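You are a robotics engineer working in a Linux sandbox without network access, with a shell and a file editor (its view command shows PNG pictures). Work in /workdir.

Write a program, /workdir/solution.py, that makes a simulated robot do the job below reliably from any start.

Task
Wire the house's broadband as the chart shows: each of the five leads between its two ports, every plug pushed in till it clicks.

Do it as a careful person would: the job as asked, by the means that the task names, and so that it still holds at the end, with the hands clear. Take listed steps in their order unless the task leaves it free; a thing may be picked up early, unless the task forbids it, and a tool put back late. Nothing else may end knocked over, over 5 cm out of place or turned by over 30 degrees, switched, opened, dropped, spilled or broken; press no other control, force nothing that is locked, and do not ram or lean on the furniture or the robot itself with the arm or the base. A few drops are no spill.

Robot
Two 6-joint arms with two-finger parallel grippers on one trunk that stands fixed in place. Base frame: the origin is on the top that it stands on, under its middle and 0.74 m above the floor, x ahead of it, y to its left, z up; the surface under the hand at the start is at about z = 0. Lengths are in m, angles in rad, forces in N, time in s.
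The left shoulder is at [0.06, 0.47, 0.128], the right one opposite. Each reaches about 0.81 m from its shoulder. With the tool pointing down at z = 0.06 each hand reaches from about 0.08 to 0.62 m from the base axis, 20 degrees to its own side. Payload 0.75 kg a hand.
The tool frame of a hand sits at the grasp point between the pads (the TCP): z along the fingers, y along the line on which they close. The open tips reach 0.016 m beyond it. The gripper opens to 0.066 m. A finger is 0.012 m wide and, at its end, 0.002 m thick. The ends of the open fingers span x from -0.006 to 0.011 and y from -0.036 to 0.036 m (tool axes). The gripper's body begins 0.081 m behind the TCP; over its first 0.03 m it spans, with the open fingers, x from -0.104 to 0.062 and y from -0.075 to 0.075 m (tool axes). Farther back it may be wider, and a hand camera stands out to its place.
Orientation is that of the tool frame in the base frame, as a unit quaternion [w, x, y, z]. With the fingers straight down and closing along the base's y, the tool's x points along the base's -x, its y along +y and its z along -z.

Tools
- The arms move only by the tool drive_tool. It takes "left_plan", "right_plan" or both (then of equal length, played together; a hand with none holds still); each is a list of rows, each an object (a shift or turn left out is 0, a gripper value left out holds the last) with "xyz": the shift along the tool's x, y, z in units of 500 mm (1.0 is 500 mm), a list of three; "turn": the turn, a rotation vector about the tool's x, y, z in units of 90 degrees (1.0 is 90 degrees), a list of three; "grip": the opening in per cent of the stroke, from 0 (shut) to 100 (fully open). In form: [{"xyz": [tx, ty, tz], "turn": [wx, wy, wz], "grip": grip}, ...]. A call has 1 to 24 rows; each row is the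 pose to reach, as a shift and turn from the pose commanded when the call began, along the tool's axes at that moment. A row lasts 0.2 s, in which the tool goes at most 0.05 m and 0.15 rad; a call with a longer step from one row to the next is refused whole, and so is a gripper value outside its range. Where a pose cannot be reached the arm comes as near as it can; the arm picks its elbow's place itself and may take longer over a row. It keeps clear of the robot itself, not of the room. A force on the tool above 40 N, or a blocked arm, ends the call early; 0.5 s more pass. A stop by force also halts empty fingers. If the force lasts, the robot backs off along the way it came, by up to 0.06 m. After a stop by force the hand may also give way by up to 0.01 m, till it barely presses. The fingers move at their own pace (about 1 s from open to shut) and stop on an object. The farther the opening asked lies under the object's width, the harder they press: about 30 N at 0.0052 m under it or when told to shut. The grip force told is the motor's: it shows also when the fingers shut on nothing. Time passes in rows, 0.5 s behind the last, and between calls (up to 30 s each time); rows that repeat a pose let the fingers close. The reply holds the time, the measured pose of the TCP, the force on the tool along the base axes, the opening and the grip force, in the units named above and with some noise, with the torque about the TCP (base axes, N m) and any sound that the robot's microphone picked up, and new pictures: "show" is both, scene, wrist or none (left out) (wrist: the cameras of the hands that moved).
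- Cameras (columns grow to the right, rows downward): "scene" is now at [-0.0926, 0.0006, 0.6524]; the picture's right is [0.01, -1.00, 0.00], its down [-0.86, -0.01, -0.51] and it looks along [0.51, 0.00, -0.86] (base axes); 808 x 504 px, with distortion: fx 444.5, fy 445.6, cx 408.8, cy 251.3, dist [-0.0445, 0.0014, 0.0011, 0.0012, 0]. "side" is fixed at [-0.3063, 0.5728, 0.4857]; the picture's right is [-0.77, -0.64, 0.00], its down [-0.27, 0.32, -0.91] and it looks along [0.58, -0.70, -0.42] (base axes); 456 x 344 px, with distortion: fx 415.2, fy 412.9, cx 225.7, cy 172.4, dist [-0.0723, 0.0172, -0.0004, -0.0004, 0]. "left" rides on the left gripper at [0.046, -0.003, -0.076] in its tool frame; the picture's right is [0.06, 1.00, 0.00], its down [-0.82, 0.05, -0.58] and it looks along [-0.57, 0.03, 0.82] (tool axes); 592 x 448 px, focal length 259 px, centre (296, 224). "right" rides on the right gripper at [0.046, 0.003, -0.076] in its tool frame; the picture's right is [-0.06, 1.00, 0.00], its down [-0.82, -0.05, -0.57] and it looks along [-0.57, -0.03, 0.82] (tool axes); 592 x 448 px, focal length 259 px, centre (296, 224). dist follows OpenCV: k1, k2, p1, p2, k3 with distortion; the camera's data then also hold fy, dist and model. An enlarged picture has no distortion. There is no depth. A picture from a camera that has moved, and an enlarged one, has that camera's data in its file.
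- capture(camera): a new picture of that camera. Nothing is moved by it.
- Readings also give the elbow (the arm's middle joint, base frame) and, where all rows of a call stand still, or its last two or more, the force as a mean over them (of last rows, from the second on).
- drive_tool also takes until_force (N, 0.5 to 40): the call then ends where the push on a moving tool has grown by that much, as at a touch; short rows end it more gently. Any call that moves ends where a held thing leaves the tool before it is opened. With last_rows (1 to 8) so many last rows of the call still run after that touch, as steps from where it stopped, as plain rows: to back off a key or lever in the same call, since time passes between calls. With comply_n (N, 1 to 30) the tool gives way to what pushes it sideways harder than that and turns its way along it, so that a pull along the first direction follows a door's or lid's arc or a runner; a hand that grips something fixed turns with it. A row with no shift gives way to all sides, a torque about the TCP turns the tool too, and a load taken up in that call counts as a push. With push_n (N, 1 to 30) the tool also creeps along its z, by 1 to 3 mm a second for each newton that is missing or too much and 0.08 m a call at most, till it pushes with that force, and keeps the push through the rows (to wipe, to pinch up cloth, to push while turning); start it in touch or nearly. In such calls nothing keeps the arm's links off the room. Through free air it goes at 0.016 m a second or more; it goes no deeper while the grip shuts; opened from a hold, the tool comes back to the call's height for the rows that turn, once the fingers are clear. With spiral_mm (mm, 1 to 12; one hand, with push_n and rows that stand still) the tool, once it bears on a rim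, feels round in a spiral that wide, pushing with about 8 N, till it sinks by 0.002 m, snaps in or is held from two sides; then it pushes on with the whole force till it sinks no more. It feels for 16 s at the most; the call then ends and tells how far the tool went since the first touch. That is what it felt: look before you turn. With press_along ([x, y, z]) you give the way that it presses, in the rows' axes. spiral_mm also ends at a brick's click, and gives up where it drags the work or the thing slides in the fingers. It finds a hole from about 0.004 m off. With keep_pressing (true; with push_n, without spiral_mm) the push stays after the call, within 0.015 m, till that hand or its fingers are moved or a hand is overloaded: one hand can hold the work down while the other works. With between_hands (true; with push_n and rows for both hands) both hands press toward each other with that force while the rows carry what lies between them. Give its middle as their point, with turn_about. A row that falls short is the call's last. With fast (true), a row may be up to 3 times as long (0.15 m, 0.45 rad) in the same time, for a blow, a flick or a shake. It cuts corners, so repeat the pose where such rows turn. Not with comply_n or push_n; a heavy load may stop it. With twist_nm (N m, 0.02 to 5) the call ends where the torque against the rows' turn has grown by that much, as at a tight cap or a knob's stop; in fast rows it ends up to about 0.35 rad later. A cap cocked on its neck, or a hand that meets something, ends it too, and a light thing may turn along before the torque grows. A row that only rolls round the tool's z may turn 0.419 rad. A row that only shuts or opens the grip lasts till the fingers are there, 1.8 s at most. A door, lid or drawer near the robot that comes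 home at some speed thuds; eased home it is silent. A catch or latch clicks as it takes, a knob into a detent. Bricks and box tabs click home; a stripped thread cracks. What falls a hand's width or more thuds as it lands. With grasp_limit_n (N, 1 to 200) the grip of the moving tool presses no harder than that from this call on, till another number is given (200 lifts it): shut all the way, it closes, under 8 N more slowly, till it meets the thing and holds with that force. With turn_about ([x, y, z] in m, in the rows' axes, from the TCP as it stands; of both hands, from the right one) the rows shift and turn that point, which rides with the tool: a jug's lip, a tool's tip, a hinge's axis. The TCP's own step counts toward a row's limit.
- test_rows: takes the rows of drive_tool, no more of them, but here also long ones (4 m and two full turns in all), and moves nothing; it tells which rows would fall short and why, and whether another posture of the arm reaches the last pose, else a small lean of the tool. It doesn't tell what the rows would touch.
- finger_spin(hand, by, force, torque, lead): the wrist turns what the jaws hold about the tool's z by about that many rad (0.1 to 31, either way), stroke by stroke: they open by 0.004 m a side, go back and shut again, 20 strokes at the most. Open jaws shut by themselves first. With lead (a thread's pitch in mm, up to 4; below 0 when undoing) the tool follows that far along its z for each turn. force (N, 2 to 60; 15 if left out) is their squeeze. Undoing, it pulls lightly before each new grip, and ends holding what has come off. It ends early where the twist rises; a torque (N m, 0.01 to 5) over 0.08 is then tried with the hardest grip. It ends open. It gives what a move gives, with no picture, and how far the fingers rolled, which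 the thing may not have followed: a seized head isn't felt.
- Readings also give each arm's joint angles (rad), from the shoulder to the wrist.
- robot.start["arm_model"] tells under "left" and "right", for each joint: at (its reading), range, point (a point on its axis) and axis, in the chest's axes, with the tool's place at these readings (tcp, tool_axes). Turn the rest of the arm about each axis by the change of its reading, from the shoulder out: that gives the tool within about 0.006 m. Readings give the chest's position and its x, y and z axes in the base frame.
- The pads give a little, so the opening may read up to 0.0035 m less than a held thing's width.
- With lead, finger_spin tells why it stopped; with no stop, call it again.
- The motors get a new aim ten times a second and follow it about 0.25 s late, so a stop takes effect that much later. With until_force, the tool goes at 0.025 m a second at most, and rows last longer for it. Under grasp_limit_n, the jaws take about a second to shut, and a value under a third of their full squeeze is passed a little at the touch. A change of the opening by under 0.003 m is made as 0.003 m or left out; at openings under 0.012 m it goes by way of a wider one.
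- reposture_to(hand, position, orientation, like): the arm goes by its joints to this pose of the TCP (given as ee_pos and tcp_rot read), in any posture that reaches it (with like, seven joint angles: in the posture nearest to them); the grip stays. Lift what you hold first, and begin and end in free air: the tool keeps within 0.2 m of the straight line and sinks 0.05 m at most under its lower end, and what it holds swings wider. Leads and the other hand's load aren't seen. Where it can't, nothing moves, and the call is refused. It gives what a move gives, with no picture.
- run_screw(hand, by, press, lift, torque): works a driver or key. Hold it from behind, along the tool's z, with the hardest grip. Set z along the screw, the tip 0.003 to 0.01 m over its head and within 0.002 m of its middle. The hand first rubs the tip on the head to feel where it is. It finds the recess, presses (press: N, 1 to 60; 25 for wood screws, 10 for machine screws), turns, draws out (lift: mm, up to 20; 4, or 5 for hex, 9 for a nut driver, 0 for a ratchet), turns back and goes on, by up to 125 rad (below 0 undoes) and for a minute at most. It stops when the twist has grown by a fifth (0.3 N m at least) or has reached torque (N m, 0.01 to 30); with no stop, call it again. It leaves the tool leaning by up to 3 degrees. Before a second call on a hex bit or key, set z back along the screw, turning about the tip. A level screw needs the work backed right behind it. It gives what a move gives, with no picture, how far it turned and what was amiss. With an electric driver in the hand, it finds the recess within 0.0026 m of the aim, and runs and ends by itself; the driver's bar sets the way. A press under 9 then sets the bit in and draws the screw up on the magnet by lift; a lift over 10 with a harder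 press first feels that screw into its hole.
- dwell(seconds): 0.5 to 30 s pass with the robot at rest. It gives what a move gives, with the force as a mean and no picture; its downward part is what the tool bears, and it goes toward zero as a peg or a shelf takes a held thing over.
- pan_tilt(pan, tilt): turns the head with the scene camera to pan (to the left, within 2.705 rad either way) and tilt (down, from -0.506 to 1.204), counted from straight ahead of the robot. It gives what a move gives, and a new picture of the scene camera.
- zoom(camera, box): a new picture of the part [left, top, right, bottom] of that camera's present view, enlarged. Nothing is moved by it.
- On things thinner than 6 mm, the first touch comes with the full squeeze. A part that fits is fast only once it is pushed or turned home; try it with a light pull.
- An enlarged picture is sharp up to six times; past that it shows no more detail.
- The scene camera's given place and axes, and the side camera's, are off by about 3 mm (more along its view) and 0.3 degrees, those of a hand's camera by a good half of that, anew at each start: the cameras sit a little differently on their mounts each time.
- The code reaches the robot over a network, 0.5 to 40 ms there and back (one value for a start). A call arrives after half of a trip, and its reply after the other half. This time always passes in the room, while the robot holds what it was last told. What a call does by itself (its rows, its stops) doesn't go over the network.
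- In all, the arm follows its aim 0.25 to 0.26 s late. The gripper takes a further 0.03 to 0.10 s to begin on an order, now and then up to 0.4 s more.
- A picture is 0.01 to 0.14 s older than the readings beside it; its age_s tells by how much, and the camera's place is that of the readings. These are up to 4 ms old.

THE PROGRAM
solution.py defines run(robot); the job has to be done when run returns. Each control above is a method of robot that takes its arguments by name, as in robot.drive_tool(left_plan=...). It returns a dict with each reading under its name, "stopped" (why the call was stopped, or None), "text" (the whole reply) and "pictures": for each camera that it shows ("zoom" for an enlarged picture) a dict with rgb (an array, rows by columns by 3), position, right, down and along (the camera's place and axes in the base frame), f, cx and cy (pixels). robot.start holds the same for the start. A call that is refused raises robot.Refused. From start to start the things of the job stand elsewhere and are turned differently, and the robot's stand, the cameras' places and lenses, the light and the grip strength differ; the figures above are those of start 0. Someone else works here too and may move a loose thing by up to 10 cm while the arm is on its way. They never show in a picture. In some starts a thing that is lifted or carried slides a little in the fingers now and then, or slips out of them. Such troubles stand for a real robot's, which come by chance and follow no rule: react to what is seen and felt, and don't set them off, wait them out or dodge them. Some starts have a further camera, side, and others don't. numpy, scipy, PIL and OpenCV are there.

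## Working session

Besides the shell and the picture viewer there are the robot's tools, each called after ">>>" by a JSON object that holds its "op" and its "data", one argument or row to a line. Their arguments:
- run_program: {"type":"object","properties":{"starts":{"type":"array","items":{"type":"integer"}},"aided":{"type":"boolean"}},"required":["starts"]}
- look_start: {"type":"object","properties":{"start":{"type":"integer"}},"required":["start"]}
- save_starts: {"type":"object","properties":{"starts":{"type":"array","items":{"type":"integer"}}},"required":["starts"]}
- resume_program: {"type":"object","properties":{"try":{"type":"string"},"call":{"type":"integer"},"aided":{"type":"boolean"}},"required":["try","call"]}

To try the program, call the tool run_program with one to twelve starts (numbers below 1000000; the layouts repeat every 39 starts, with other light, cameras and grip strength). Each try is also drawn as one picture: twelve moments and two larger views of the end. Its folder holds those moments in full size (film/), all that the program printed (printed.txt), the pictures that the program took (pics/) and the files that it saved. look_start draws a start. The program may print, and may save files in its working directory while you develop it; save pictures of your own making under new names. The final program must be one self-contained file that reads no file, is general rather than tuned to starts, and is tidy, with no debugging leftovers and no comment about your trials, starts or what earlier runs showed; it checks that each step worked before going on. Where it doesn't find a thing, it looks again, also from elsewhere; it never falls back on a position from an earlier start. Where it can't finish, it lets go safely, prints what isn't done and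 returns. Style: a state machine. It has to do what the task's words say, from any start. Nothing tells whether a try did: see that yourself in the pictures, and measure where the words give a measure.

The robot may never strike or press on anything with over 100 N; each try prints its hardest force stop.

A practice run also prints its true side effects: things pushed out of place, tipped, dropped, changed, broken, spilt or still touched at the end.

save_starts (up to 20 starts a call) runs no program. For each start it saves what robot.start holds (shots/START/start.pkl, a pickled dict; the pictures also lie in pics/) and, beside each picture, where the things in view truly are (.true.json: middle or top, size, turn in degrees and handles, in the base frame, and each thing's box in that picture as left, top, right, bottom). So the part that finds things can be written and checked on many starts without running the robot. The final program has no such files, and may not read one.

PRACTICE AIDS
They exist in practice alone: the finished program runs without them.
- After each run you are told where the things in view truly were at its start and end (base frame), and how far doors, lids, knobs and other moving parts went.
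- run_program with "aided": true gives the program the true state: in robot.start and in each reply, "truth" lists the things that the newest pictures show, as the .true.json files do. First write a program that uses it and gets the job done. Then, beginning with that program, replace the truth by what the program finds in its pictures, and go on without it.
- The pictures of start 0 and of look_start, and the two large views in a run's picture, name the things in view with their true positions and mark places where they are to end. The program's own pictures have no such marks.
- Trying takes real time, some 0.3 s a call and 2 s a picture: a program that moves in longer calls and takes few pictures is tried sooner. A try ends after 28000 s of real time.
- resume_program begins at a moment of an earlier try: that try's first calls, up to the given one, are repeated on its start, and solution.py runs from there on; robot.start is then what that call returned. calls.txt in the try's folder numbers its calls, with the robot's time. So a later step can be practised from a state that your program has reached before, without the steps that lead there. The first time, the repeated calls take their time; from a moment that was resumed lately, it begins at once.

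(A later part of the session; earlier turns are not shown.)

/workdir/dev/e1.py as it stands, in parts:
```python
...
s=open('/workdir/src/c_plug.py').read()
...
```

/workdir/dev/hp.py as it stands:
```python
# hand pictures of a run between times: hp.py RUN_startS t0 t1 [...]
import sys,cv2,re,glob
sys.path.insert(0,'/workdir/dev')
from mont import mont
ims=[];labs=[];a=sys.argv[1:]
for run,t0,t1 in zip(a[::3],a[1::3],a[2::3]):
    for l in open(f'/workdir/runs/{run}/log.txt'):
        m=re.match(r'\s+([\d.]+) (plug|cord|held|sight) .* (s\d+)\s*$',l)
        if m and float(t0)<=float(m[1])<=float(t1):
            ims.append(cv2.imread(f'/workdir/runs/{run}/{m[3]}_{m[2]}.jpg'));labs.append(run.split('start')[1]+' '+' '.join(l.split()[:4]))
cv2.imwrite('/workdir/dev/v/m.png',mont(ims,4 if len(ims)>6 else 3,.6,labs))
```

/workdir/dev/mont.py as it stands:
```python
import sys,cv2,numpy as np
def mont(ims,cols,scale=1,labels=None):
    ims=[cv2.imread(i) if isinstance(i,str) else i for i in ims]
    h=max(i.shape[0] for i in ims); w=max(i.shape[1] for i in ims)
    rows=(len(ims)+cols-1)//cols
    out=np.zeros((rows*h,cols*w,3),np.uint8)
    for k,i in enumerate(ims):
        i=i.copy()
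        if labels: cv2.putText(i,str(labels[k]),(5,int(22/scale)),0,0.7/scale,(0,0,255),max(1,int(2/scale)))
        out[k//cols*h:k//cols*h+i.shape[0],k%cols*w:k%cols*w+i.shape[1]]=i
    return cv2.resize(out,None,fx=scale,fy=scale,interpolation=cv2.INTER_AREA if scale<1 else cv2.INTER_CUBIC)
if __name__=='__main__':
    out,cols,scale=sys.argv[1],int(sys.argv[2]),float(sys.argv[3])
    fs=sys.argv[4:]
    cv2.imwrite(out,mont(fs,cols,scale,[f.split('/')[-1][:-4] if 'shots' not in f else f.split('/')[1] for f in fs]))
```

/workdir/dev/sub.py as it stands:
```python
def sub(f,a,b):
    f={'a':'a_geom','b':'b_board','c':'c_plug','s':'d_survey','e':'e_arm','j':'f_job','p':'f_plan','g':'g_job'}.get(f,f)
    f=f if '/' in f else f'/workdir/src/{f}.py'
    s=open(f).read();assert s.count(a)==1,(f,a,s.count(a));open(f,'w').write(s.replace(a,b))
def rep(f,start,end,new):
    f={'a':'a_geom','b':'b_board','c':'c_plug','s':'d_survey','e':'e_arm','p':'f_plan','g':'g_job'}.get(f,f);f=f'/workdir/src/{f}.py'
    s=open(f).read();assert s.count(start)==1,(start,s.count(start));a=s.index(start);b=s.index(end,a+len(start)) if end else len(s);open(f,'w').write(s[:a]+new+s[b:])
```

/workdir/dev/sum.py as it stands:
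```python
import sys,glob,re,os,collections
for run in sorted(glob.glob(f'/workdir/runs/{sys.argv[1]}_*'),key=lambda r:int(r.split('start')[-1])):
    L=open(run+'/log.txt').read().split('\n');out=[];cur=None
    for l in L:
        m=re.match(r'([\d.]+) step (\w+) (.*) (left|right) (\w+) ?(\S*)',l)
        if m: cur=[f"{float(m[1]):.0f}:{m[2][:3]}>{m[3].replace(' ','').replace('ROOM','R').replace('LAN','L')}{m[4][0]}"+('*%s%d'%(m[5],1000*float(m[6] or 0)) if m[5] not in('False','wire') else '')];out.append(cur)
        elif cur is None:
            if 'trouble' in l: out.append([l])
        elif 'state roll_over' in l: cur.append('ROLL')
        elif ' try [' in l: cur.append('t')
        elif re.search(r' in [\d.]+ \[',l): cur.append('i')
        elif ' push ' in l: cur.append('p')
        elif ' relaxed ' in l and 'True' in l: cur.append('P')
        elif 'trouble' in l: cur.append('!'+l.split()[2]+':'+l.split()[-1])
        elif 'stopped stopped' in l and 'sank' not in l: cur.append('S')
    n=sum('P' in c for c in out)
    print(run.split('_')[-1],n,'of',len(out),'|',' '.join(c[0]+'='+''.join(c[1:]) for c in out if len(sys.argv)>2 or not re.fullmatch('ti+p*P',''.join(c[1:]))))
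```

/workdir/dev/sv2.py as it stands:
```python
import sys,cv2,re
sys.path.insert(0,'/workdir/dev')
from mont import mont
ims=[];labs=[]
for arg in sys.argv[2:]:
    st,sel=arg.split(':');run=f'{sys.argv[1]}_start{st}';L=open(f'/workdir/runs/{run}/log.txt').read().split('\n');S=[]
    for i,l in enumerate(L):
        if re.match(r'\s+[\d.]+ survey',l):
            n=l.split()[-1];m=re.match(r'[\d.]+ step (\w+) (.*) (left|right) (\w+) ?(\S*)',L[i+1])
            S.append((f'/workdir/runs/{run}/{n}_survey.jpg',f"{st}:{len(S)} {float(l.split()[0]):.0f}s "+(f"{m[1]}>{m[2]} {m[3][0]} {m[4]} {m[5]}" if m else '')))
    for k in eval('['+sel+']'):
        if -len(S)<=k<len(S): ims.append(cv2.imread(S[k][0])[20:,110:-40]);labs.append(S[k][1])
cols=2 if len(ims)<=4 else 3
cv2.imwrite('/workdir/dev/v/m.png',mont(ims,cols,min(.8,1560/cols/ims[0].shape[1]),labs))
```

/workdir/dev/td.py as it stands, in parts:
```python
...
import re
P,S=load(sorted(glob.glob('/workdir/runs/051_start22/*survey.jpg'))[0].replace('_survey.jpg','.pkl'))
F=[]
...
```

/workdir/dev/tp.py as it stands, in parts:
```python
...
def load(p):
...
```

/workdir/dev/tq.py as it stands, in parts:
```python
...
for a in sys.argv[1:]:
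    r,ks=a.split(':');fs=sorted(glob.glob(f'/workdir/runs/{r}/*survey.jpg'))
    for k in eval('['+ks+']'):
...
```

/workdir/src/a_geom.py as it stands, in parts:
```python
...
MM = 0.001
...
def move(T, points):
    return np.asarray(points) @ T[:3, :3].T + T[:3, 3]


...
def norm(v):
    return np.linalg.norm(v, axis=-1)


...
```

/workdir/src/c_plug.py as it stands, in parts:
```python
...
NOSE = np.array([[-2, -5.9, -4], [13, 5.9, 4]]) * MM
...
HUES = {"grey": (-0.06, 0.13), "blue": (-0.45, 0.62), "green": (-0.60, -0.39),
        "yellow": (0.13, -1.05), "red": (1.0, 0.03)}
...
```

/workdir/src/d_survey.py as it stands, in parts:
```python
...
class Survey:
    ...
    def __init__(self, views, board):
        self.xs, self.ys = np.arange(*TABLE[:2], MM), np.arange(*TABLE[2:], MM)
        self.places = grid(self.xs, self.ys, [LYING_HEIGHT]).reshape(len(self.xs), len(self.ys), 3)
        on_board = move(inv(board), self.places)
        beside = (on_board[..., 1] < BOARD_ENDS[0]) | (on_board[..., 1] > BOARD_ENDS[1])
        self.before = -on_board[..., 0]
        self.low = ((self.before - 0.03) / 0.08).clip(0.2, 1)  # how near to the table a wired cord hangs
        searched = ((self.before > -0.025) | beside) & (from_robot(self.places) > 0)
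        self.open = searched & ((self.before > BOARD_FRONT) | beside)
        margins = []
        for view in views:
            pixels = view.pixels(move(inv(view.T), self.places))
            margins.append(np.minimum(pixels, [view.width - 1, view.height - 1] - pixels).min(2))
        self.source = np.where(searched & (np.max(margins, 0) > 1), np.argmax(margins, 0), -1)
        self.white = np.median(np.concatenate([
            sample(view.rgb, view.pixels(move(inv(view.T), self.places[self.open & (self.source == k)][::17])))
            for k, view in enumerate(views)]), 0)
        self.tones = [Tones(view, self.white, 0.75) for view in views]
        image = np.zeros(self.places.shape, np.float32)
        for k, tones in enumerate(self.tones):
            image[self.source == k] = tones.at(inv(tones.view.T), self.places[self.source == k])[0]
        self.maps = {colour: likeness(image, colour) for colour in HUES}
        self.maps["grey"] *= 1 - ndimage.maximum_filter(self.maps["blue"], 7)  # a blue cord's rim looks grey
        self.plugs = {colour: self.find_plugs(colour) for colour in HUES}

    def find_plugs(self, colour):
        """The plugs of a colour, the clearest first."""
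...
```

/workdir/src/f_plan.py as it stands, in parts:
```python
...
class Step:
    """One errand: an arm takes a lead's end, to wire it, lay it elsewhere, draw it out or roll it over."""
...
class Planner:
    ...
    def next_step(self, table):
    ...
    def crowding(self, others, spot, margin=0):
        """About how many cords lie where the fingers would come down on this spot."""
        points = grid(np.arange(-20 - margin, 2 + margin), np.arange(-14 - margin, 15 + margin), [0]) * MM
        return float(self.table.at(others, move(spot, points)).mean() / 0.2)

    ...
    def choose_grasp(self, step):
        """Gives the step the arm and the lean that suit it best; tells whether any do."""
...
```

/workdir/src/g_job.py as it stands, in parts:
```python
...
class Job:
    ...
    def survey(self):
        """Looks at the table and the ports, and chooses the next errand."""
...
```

>>> {"op": "run_program", "data": {
  "starts": [18,21,22,24,26]
}}

```text
start 18: the program ran to its end; ended at 729 s after 424 calls; force stops 0; side effects: none; picture: runs/052_start18/film.png
truly, at the start (base frame, m): grey lead middle [0.15, 0.274, 0.004]; grey plug middle [0.285, 0.302, 0.006], turned -90.0 degrees; grey plug middle [0.262, 0.233, 0.006], turned -90.0 degrees; blue lead middle [0.099, -0.131, 0.003]; blue plug middle [0.225, -0.103, 0.006], turned -94.0 degrees; blue plug middle [0.22, -0.175, 0.006], turned -94.0 degrees; green lead middle [0.117, 0.195, 0.004]; green plug middle [0.233, 0.147, 0.006], turned -129.0 degrees; green plug middle [0.197, 0.093, 0.006], turned -126.0 degrees; yellow lead middle [0.143, -0.277, 0.003]; yellow plug middle [0.271, -0.256, 0.006], turned -97.0 degrees; yellow plug middle [0.262, -0.328,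 0.006], turned -97.0 degrees; red lead middle [0.147, -0.032, 0.003]; red plug middle [0.258, 0.036, 0.006], turned -75.0 degrees; red plug middle [0.277, -0.034, 0.006], turned -75.0 degrees; wiring chart middle [0.548, -0.036, 0.173], turned -90.0 degrees
truly, at the end (base frame, m): grey lead middle [0.204, 0.188, 0.028]; grey plug middle [0.324, 0.235, 0.054], turned -90.0 degrees; grey plug middle [0.324, 0.134, 0.054], turned -90.0 degrees; blue lead middle [0.212, -0.071, 0.022]; blue plug middle [0.324, 0.02, 0.054], turned -90.0 degrees; blue plug middle [0.324, -0.112, 0.054], turned -90.0 degrees; green lead middle [0.215, -0.033, 0.033]; green plug middle [0.324, 0.088, 0.054], turned -90.0 degrees; green plug middle [0.324, -0.154, 0.054], turned -90.0 degrees; yellow lead middle [0.208, -0.106, 0.03]; yellow plug middle [0.324, -0.014, 0.054], turned -90.0 degrees; yellow plug middle [0.324, -0.196, 0.054], turned -90.0 degrees; red lead middle [0.226, -0.091, 0.029]; red plug middle [0.324, 0.054, 0.054], turned -89.0 degrees; red plug middle [0.324, -0.238, 0.054], turned -90.0 degrees
descend: the green lead is not where it was seen
descend: the fingers did not get down beside the lead
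descend: the green lead is not where it was seen

start 21: the program ran to its end; ended at 1247 s after 707 calls; force stops 0; side effects: none; picture: runs/052_start21/film.png
truly, at the start (base frame, m): grey lead middle [0.285, 0.267, 0.003]; grey plug middle [0.376, 0.359, 0.006], turned -61.0 degrees; grey plug middle [0.411, 0.297, 0.006], turned -61.0 degrees; blue lead middle [0.235, -0.154, 0.003]; blue plug middle [0.36, -0.123, 0.006], turned -92.0 degrees; blue plug middle [0.357, -0.195, 0.006], turned -92.0 degrees; green lead middle [0.266, 0.118, 0.004]; green plug middle [0.386, 0.172, 0.006], turned -81.0 degrees; green plug middle [0.392, 0.102, 0.007], turned -79.0 degrees; yellow lead middle [0.226, -0.282, 0.003]; yellow plug middle [0.354, -0.261, 0.006], turned -97.0 degrees; yellow plug middle [0.345, -0.333, 0.006], turned -97.0 degrees; red lead middle [0.314, 0.022, 0.004]; red plug middle [0.44, -0.007, 0.006], turned -119.0 degrees; red plug middle [0.406, -0.07, 0.006], turned -120.0 degrees; wiring chart middle [0.696, 0.006, 0.173], turned -91.0 degrees
truly, at the end (base frame, m): grey lead middle [0.354, 0.183, 0.028]; grey plug middle [0.474, 0.235, 0.054], turned -90.0 degrees; grey plug middle [0.474, 0.134, 0.054], turned -90.0 degrees; blue lead middle [0.355, -0.044, 0.028]; blue plug middle [0.474, 0.02, 0.054], turned -90.0 degrees; blue plug middle [0.474, -0.112, 0.054], turned -90.0 degrees; green lead middle [0.366, -0.033, 0.028]; green plug middle [0.474, 0.088, 0.054], turned -89.0 degrees; green plug middle [0.474, -0.153, 0.054], turned -92.0 degrees; yellow lead middle [0.302, -0.045, 0.017]; yellow plug middle [0.474, -0.014, 0.054], turned -90.0 degrees; yellow plug middle [0.273, -0.214,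 0.006], turned -173.0 degrees; red lead middle [0.376, -0.093, 0.028]; red plug middle [0.473, 0.054, 0.054], turned -88.0 degrees; red plug middle [0.475, -0.238, 0.054], turned -90.0 degrees
survey: too many tries
Not done: the yellow lead is not in ROOM 3.

start 22: the program ran to its end; ended at 1051 s after 649 calls; force stops 1, the hardest at 53 N; side effects: none; picture: runs/052_start22/film.png
truly, at the start (base frame, m): grey lead middle [0.19, 0.191, 0.003]; grey plug middle [0.312, 0.233, 0.006], turned -87.0 degrees; grey plug middle [0.315, 0.161, 0.006], turned -87.0 degrees; blue lead middle [0.177, -0.288, 0.006]; blue plug middle [0.289, -0.225, 0.006], turned -82.0 degrees; blue plug middle [0.302, -0.296, 0.006], turned -81.0 degrees; green lead middle [0.188, 0.001, 0.003]; green plug middle [0.306, 0.055, 0.006], turned -82.0 degrees; green plug middle [0.316, -0.017, 0.006], turned -82.0 degrees; yellow lead middle [0.099, -0.222, 0.004]; yellow plug middle [0.225, -0.245, 0.007], turned -118.0 degrees; yellow plug middle [0.195, -0.311, 0.006], turned -117.0 degrees; red lead middle [0.159, -0.157, 0.004]; red plug middle [0.272, -0.094, 0.006], turned -77.0 degrees; red plug middle [0.289, -0.163, 0.006], turned -76.0 degrees; wiring chart middle [0.591, -0.126, 0.173], turned -92.0 degrees
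truly, at the end (base frame, m): grey lead middle [0.254, 0.082, 0.029]; grey plug middle [0.374, 0.135, 0.054], turned -90.0 degrees; grey plug middle [0.374, 0.034, 0.054], turned -90.0 degrees; blue lead middle [0.259, -0.165, 0.028]; blue plug middle [0.374, -0.08, 0.054], turned -89.0 degrees; blue plug middle [0.374, -0.212, 0.054], turned -90.0 degrees; green lead middle [0.264, -0.133, 0.033]; green plug middle [0.374, -0.012, 0.054], turned -90.0 degrees; green plug middle [0.374, -0.254, 0.054], turned -91.0 degrees; yellow lead middle [0.259, -0.205, 0.028]; yellow plug middle [0.374, -0.114, 0.054], turned -90.0 degrees; yellow plug middle [0.374, -0.296, 0.054], turned -91.0 degrees; red lead middle [0.274, -0.19, 0.037]; red plug middle [0.374, -0.046, 0.054], turned -89.0 degrees; red plug middle [0.374, -0.338, 0.054], turned -92.0 degrees
descend: the fingers did not get down beside the lead
grasp: the fingers did not close on the lead alone
grasp: the fingers did not close on the lead alone
grasp: the fingers did not close on the lead alone
descend: the fingers did not get down beside the lead
descend: the fingers did not get down beside the lead
let_go: the right arm stopped in row 1 (right hand): the force on the tool passed its limit at 53 N (the readings are from after the stop); the commanded pose is now the measured one

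start 24: the program ran to its end; ended at 1163 s after 667 calls; force stops 0; side effects: nb red lead is still touched; picture: runs/052_start24/film.png
truly, at the start (base frame, m): grey lead middle [0.082, 0.285, 0.003]; grey plug middle [0.202, 0.334, 0.006], turned -84.0 degrees; grey plug middle [0.209, 0.262, 0.006], turned -84.0 degrees; blue lead middle [0.121, -0.118, 0.004]; blue plug middle [0.225, -0.047, 0.006], turned -76.0 degrees; blue plug middle [0.255, -0.114, 0.006], turned -71.0 degrees; green lead middle [0.06, 0.111, 0.004]; green plug middle [0.179, 0.152, 0.006], turned -91.0 degrees; green plug middle [0.19, 0.065, 0.006], turned -96.0 degrees; yellow lead middle [0.081, -0.184, 0.004]; yellow plug middle [0.207, -0.209, 0.007], turned -117.0 degrees; yellow plug middle [0.174, -0.275, 0.006], turned -118.0 degrees; red lead middle [0.146, 0.163, 0.003]; red plug middle [0.279, 0.168, 0.006], turned -104.0 degrees; red plug middle [0.254, 0.1, 0.006], turned -101.0 degrees; wiring chart middle [0.535, 0.029, 0.173], turned -89.0 degrees
truly, at the end (base frame, m): grey lead middle [0.203, 0.234, 0.029]; grey plug middle [0.323, 0.285, 0.054], turned -90.0 degrees; grey plug middle [0.324, 0.184, 0.054], turned -90.0 degrees; blue lead middle [0.206, -0.001, 0.027]; blue plug middle [0.324, 0.07, 0.054], turned -90.0 degrees; blue plug middle [0.324, -0.062, 0.054], turned -91.0 degrees; green lead middle [0.214, 0.016, 0.034]; green plug middle [0.324, 0.138, 0.054], turned -89.0 degrees; green plug middle [0.324, -0.104, 0.054], turned -91.0 degrees; yellow lead middle [0.208, -0.056, 0.029]; yellow plug middle [0.324, 0.036, 0.054], turned -89.0 degrees; yellow plug middle [0.324, -0.146, 0.054], turned -90.0 degrees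; red lead middle [0.094, 0.028, 0.022]; red plug middle [0.217, 0.138, 0.006], turned -63.0 degrees; red plug middle [0.17, -0.123, 0.009], turned -141.0 degrees
descend: the green lead is not where it was seen
descend: the green lead is not where it was seen
lift: the plug does not show in the fingers as it should
descend: the red lead is not where it was seen
survey: too many tries
Not done: the red lead is not in LAN 2.
Not done: the red lead is not in ROOM 4.

start 26: the program ran to its end; ended at 656 s after 394 calls; force stops 0; side effects: none; picture: runs/052_start26/film.png
truly, at the start (base frame, m): grey lead middle [0.247, 0.274, 0.003]; grey plug middle [0.359, 0.339, 0.006], turned -76.0 degrees; grey plug middle [0.376, 0.269, 0.006], turned -76.0 degrees; blue lead middle [0.274, -0.176, 0.004]; blue plug middle [0.368, -0.09, 0.006], turned -64.0 degrees; blue plug middle [0.403, -0.152, 0.006], turned -66.0 degrees; green lead middle [0.191, 0.104, 0.003]; green plug middle [0.297, 0.178, 0.006], turned -71.0 degrees; green plug middle [0.32, 0.11, 0.006], turned -71.0 degrees; yellow lead middle [0.188, -0.213, 0.003]; yellow plug middle [0.33, -0.236, 0.007], turned -120.0 degrees; yellow plug middle [0.221, -0.357, 0.006], turned -154.0 degrees; red lead middle [0.27, -0.006, 0.003]; red plug middle [0.392, 0.036, 0.006], turned -87.0 degrees; red plug middle [0.396, -0.036, 0.006], turned -87.0 degrees; wiring chart middle [0.646, -0.074, 0.173], turned -90.0 degrees
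truly, at the end (base frame, m): grey lead middle [0.304, 0.182, 0.028]; grey plug middle [0.424, 0.235, 0.054], turned -90.0 degrees; grey plug middle [0.424, 0.134, 0.054], turned -90.0 degrees; blue lead middle [0.306, -0.046, 0.026]; blue plug middle [0.424, 0.02, 0.054], turned -90.0 degrees; blue plug middle [0.424, -0.112, 0.054], turned -90.0 degrees; green lead middle [0.314, -0.033, 0.034]; green plug middle [0.423, 0.088, 0.054], turned -91.0 degrees; green plug middle [0.424, -0.154, 0.054], turned -90.0 degrees; yellow lead middle [0.308, -0.102, 0.029]; yellow plug middle [0.424, -0.014, 0.054], turned -90.0 degrees; yellow plug middle [0.424, -0.196, 0.054], turned -90.0 degrees; red lead middle [0.324, -0.094, 0.034]; red plug middle [0.424, 0.053, 0.054], turned -88.0 degrees; red plug middle [0.424, -0.238, 0.054], turned -91.0 degrees
```

```bash
cd /workdir && python3 dev/sum.py 052
```

```text
start18 10 of 16 | 28:gre>WANl*layhook0= 364:gre>R2l*lay0= 462:gre>L1l=!descend:seen 485:gre>L1l=!descend:lead 517:gre>L1l=!descend:seen 540:gre>L1l*lay75=
start21 9 of 30 | 27:gre>R2l*layhook0= 264:gre>R2r*draw45= 294:gre>R2r*lay30= 375:gre>L1l*lay30= 412:gre>L1l*lay30= 450:gre>L1r*lay30= 486:gre>L1l*lay30= 523:gre>L1r*lay45= 560:gre>L1l*lay30= 598:gre>L1r*lay45= 634:gre>L1l*lay30= 724:blu>L3r*draw55= 829:blu>R1r*lay105= 866:blu>R1r*lay30= 902:blu>R1l*lay0= 986:yel>L4r*lay30= 1019:yel>L4r*lay30= 1054:yel>L4r*lay30= 1088:yel>L4r=tiiiitiiipP 1146:yel>R3r*lay30= 1181:yel>R3r*lay30= 1215:yel>R3r*lay30=!survey:tries
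start22 10 of 27 | 121:yel>L4r*layhook65= 207:yel>L4r=!descend:lead 232:yel>L4r*draw115=!grasp:alone 264:yel>L4r*draw135=!grasp:alone 297:yel>L4r*draw135=!grasp:alone 332:yel>L4r=!descend:lead 359:yel>L4r*draw125= 387:yel>L4r*draw135=!descend:lead 417:yel>L4r*draw85= 443:yel>L4r*draw55= 471:yel>L4r*lay30=S!let_go:stop) 554:red>R4r*draw105= 583:red>R4r*draw65= 612:red>L2r*draw55= 693:red>R4r*lay115= 727:red>R4r*draw75= 755:red>R4r*lay45= 883:gre>L1r=tiiiitiiippppP
start24 8 of 30 | 24:yel>L4r*layhook0= 312:gre>R2l*draw75= 342:gre>R2l*draw45= 372:gre>R2l*lay30= 407:gre>R2r=!descend:seen 432:gre>R2r*lay30=!descend:seen 457:gre>R2r=!lift:should 628:red>R4l*draw85= 657:red>R4l*lay30= 705:red>R4r*lay30= 742:red>R4r*lay30= 776:red>R4r*lay30= 812:red>L2r*draw215= 848:red>R4r*lay30= 881:red>L2r*draw45= 910:red>L2r*lay0= 957:red>L2l*lay30=!descend:seen 982:red>L2l*lay45= 1020:red>R4r*lay30= 1054:red>R4r*lay30= 1089:red>R4r*lay45= 1122:red>L2r*lay135=!survey:tries
start26 10 of 13 | 27:yel>L4r*layhook0= 112:red>L2r*lay30= 148:red>L2r=tiiiitiiiippppP 266:blu>R1r*lay30= 350:yel>L4r=tiiiitiiippP
```

```bash
cd /workdir && python3 dev/sv2.py 052 21:5,8,9,10,11,12,13,15,16,23,24,27 && cp dev/v/m.png dev/v/m2.png && python3 dev/sv2.py 052 24:16,17,18,19,20,21,22,24,26
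```

```text
(no output)
```

View /workdir/dev/v/m2.png

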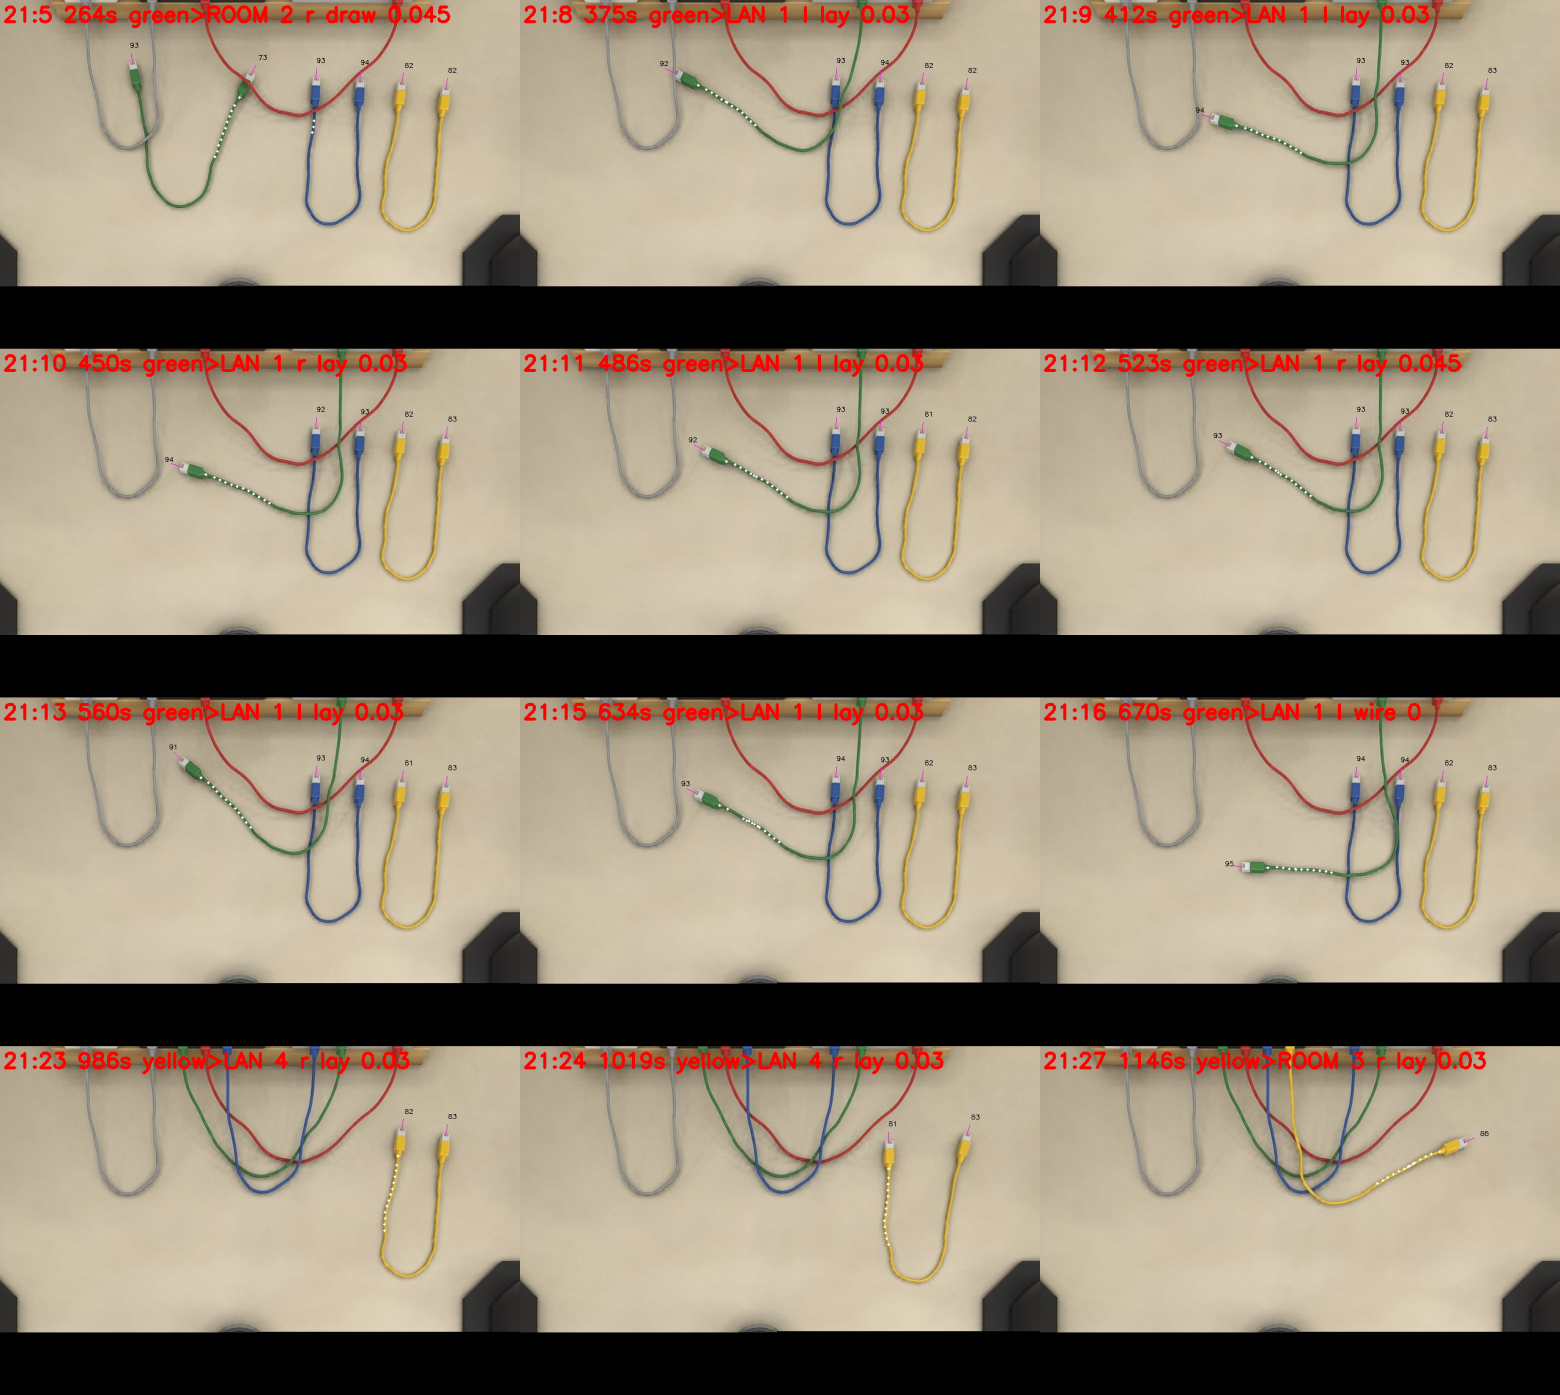

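View /workdir/dev/v/m.png

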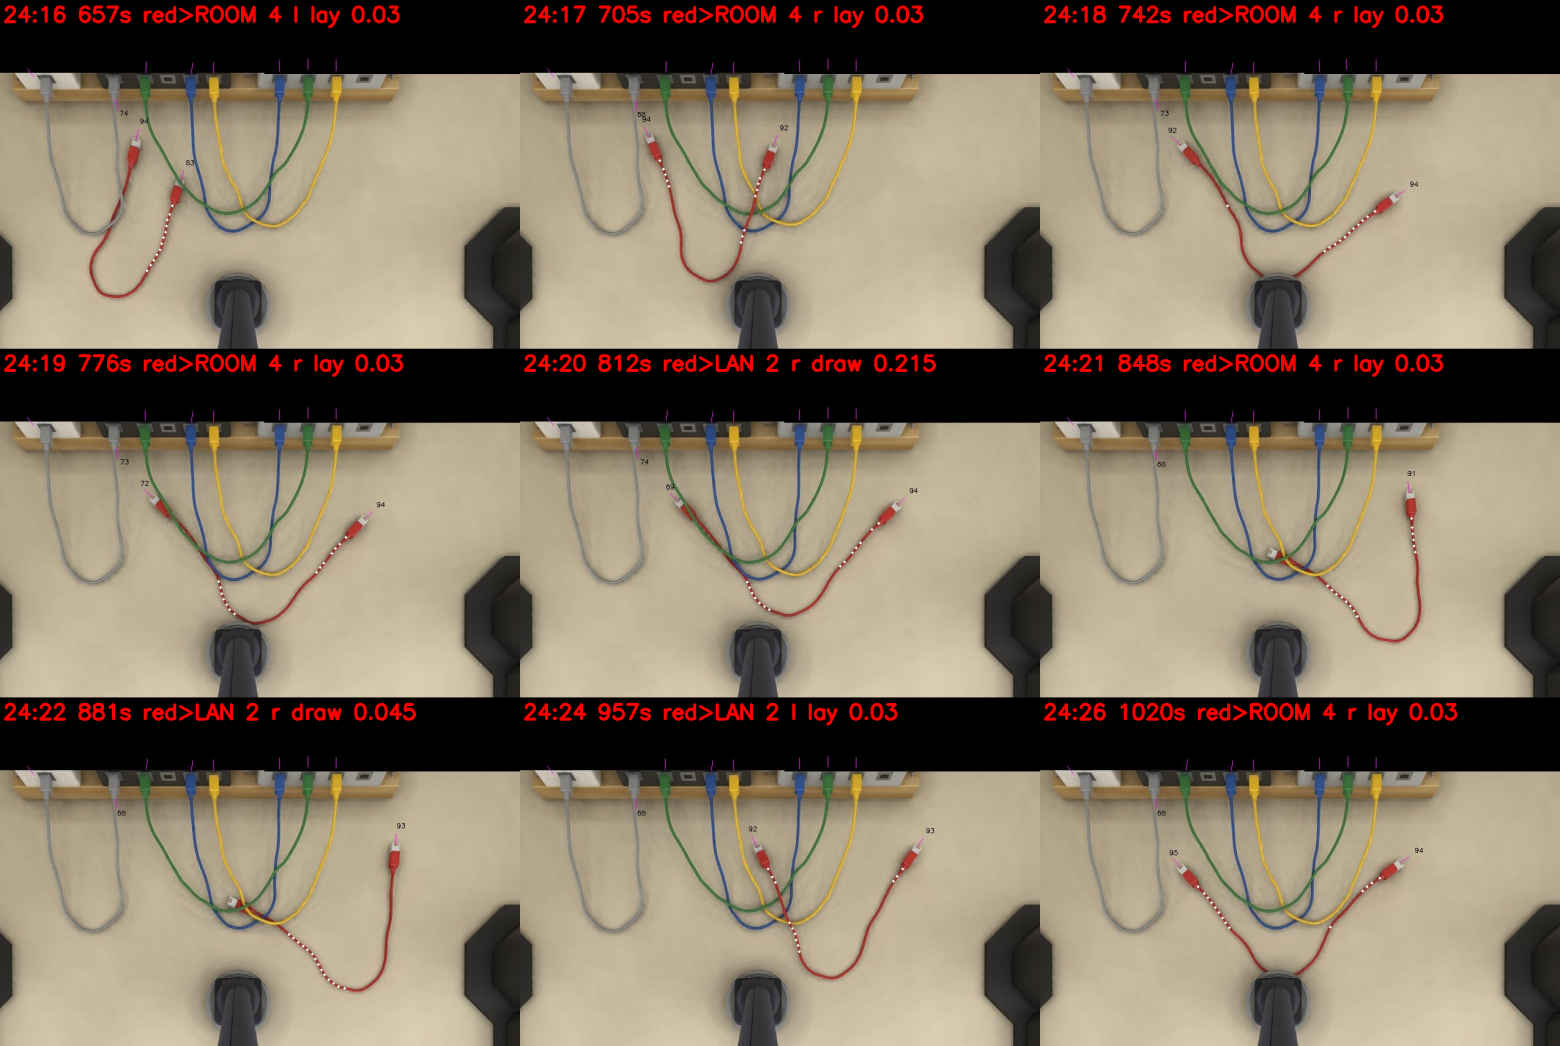

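```bash
cd /workdir/dev && cat > tw.py <<'E'
from tp import *
for a in sys.argv[1:]:
    r,ks=a.split(':');fs=sorted(glob.glob(f'/workdir/runs/{r}/*survey.jpg'))
    for k in eval('['+ks+']'):
        P,S=load(fs[k].replace('_survey.jpg','.pkl'));s=P.next_step(S)
        print(r,k,'->',s.end.colour,s.end.port,s.errand,s.behind,round(float(s.cost),1))
        for e in P.ends:
            if e.colour==s.end.colour and e.plug is not None:
                w=Step('wire',e,e.plug,0)
                print('   ',e.port,'reach',P.choose_grasp(w),'endcost %.1f'%e.cost,'crowd',{c:round(10*P.crowding(m.astype(np.float32),e.plug),1) for c,m in P.leads.items() if c!=e.colour},'under',{c:list(map(int,v)) for c,v in e.under.items() if v})
E
python3 tw.py 052_start21:13,23 052_start24:19
```

```text
052_start21 13 -> green LAN 1 lay 0.03 4.5
    LAN 1 reach True endcost 0.0 crowd {'grey': 3.1, 'blue': 0.0, 'yellow': 0.0, 'red': 0.0} under {}
052_start21 23 -> yellow LAN 4 lay 0.03 24.5
    ROOM 3 reach True endcost 7.5 crowd {'grey': 5.6, 'blue': 0.0, 'green': 0.0, 'red': 0.0} under {}
    LAN 4 reach True endcost 0.0 crowd {'grey': 6.5, 'blue': 0.0, 'green': 0.0, 'red': 0.0} under {}
052_start24 19 -> red ROOM 4 lay 0.03 28.0
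    ROOM 4 reach True endcost 2.1 crowd {'grey': 7.3, 'blue': 0.0, 'green': 0.0, 'yellow': 0.0} under {'green': [79, 80, 81]}
    LAN 2 reach True endcost 2.8 crowd {'grey': 7.5, 'blue': 0.0, 'green': 7.4, 'yellow': 0.0} under {'green': [7, 8, 19, 20]}
```

```bash
cd /workdir/dev && python3 - <<'E'
from sub import *
sub('s','''        self.plugs = {colour: self.find_plugs(colour) for colour in HUES}
''','''        self.plugs = {colour: self.find_plugs(colour) for colour in HUES if colour != "grey"}
        for plug in itertools.chain(*self.plugs.values()):  # so does every plug's nose
            nose = norm(self.places - move(plug.T, NOSE.mean(0))) < 12 * MM
            self.maps[plug.colour][nose] = np.maximum(self.maps[plug.colour], self.maps["grey"])[nose]
            self.maps["grey"][nose] = 0
        self.plugs["grey"] = self.find_plugs("grey")
''')
E
python3 tw.py 052_start21:13,23 052_start24:19; cd ..; awk '$1+0>=484 && $1+0<=500' runs/052_start22/log.txt | cut -c1-170; python3 dev/sv2.py 052 22:2,3,4,5,8,10,11,12,14,16,18,20; cp dev/v/m.png dev/v/m2.png; python3 dev/hp.py 052_start18 462 540 052_start24 407 490
```

```text
052_start21 13 -> green LAN 1 wire 0 2.5
    LAN 1 reach True endcost 0.0 crowd {'grey': 0.0, 'blue': 0.0, 'yellow': 0.0, 'red': 0.0} under {}
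052_start21 23 -> yellow LAN 4 wire 0 22.0
    ROOM 3 reach True endcost 7.5 crowd {'grey': 0.0, 'blue': 0.0, 'green': 0.0, 'red': 0.0} under {}
    LAN 4 reach True endcost 0.0 crowd {'grey': 0.0, 'blue': 0.0, 'green': 0.0, 'red': 0.0} under {}
052_start24 19 -> red ROOM 4 wire 0 26.1
    ROOM 4 reach True endcost 2.1 crowd {'grey': 0.0, 'blue': 0.0, 'green': 0.0, 'yellow': 0.0} under {'green': [79, 80, 81]}
    LAN 2 reach True endcost 2.8 crowd {'grey': 0.0, 'blue': 0.0, 'green': 7.4, 'yellow': 0.0} under {'green': [7, 8, 19, 20]}
      484.9 go r moved [-14 48 27 74 -66 -84] err [2 -0 2 -4 -6 6] lead [-5 0 -1 9 2 -8] tcp [0 -1 -1] q [ 0.82 -0.38  2.77  0.7   0.44 -1.19]
   484.9 down [-0.5 -0.1 -0.6 0.0 0.0 0.0] [1.4 1.  3. ] 
      486.4 go r moved [14 60 -1 104 -49 -98] err [-4 -2 2 11 0 -12] lead [6 2 -16 -7 -4 10] tcp [0 -0 0] q [ 0.83 -0.32  2.77  0.81  0.39 -1.29]
   486.4 down [-0.0 -0.3 0.4 0.0 0.0 0.0] [-1.5 -3.   0.5] 
      487.7 go r moved [6 24 -1 42 -16 -46] err [-5 -2 -0 10 3 -17] lead [8 2 -13 -6 -7 15] tcp [1 0 1] q [ 0.84 -0.29  2.77  0.84  0.38 -1.33]
   487.7 down [0.3 -0.5 0.8 0.0 0.0 0.0] [-0.9 -7.4  7.3] 
487.7 state grasp 
   488.6 width 0.0029 
488.6 state lift 
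      491.4 go r moved [-111 -353 -88 -373 405 351] err [-2 1 -1 5 -0 -8] lead [2 -10 -15 -6 2 11] tcp [0 0 0] q [ 0.73 -0.64  2.68  0.46  0.78 -0.97]
491.4 state lay_down 
   491.4 lay [ 0.25 -0.14  0.01] 0.082 
      496.0 go r moved [385 707 -323 -1013 -479 1828] err [5 -0 4 -24 1 27] lead [-2 -2 -2 20 -5 -24] tcp [-1 -1 -0] q [ 1.12  0.06  2.35 -0.55  0.3   0.86]
      497.6 go r moved [3 12 11 -64 -23 60] err [7 -19 6 -17 10 13] lead [-9 17 -4 13 -15 -10] tcp [-1 -1 5] q [ 1.12  0.07  2.36 -0.61  0.28  0.92]
497.6 state let_go 
   498.3 stopped stopped in row 1 (right hand): the force on the tool passed its limit at 53 N (the readings are from after the stop); the commanded pose is now the measu
498.3 trouble let_go the right arm stopped in row 1 (right hand): the force on the tool passed its limit at 53 N (the readings are from after the stop) 
498.3 state withdraw 
```

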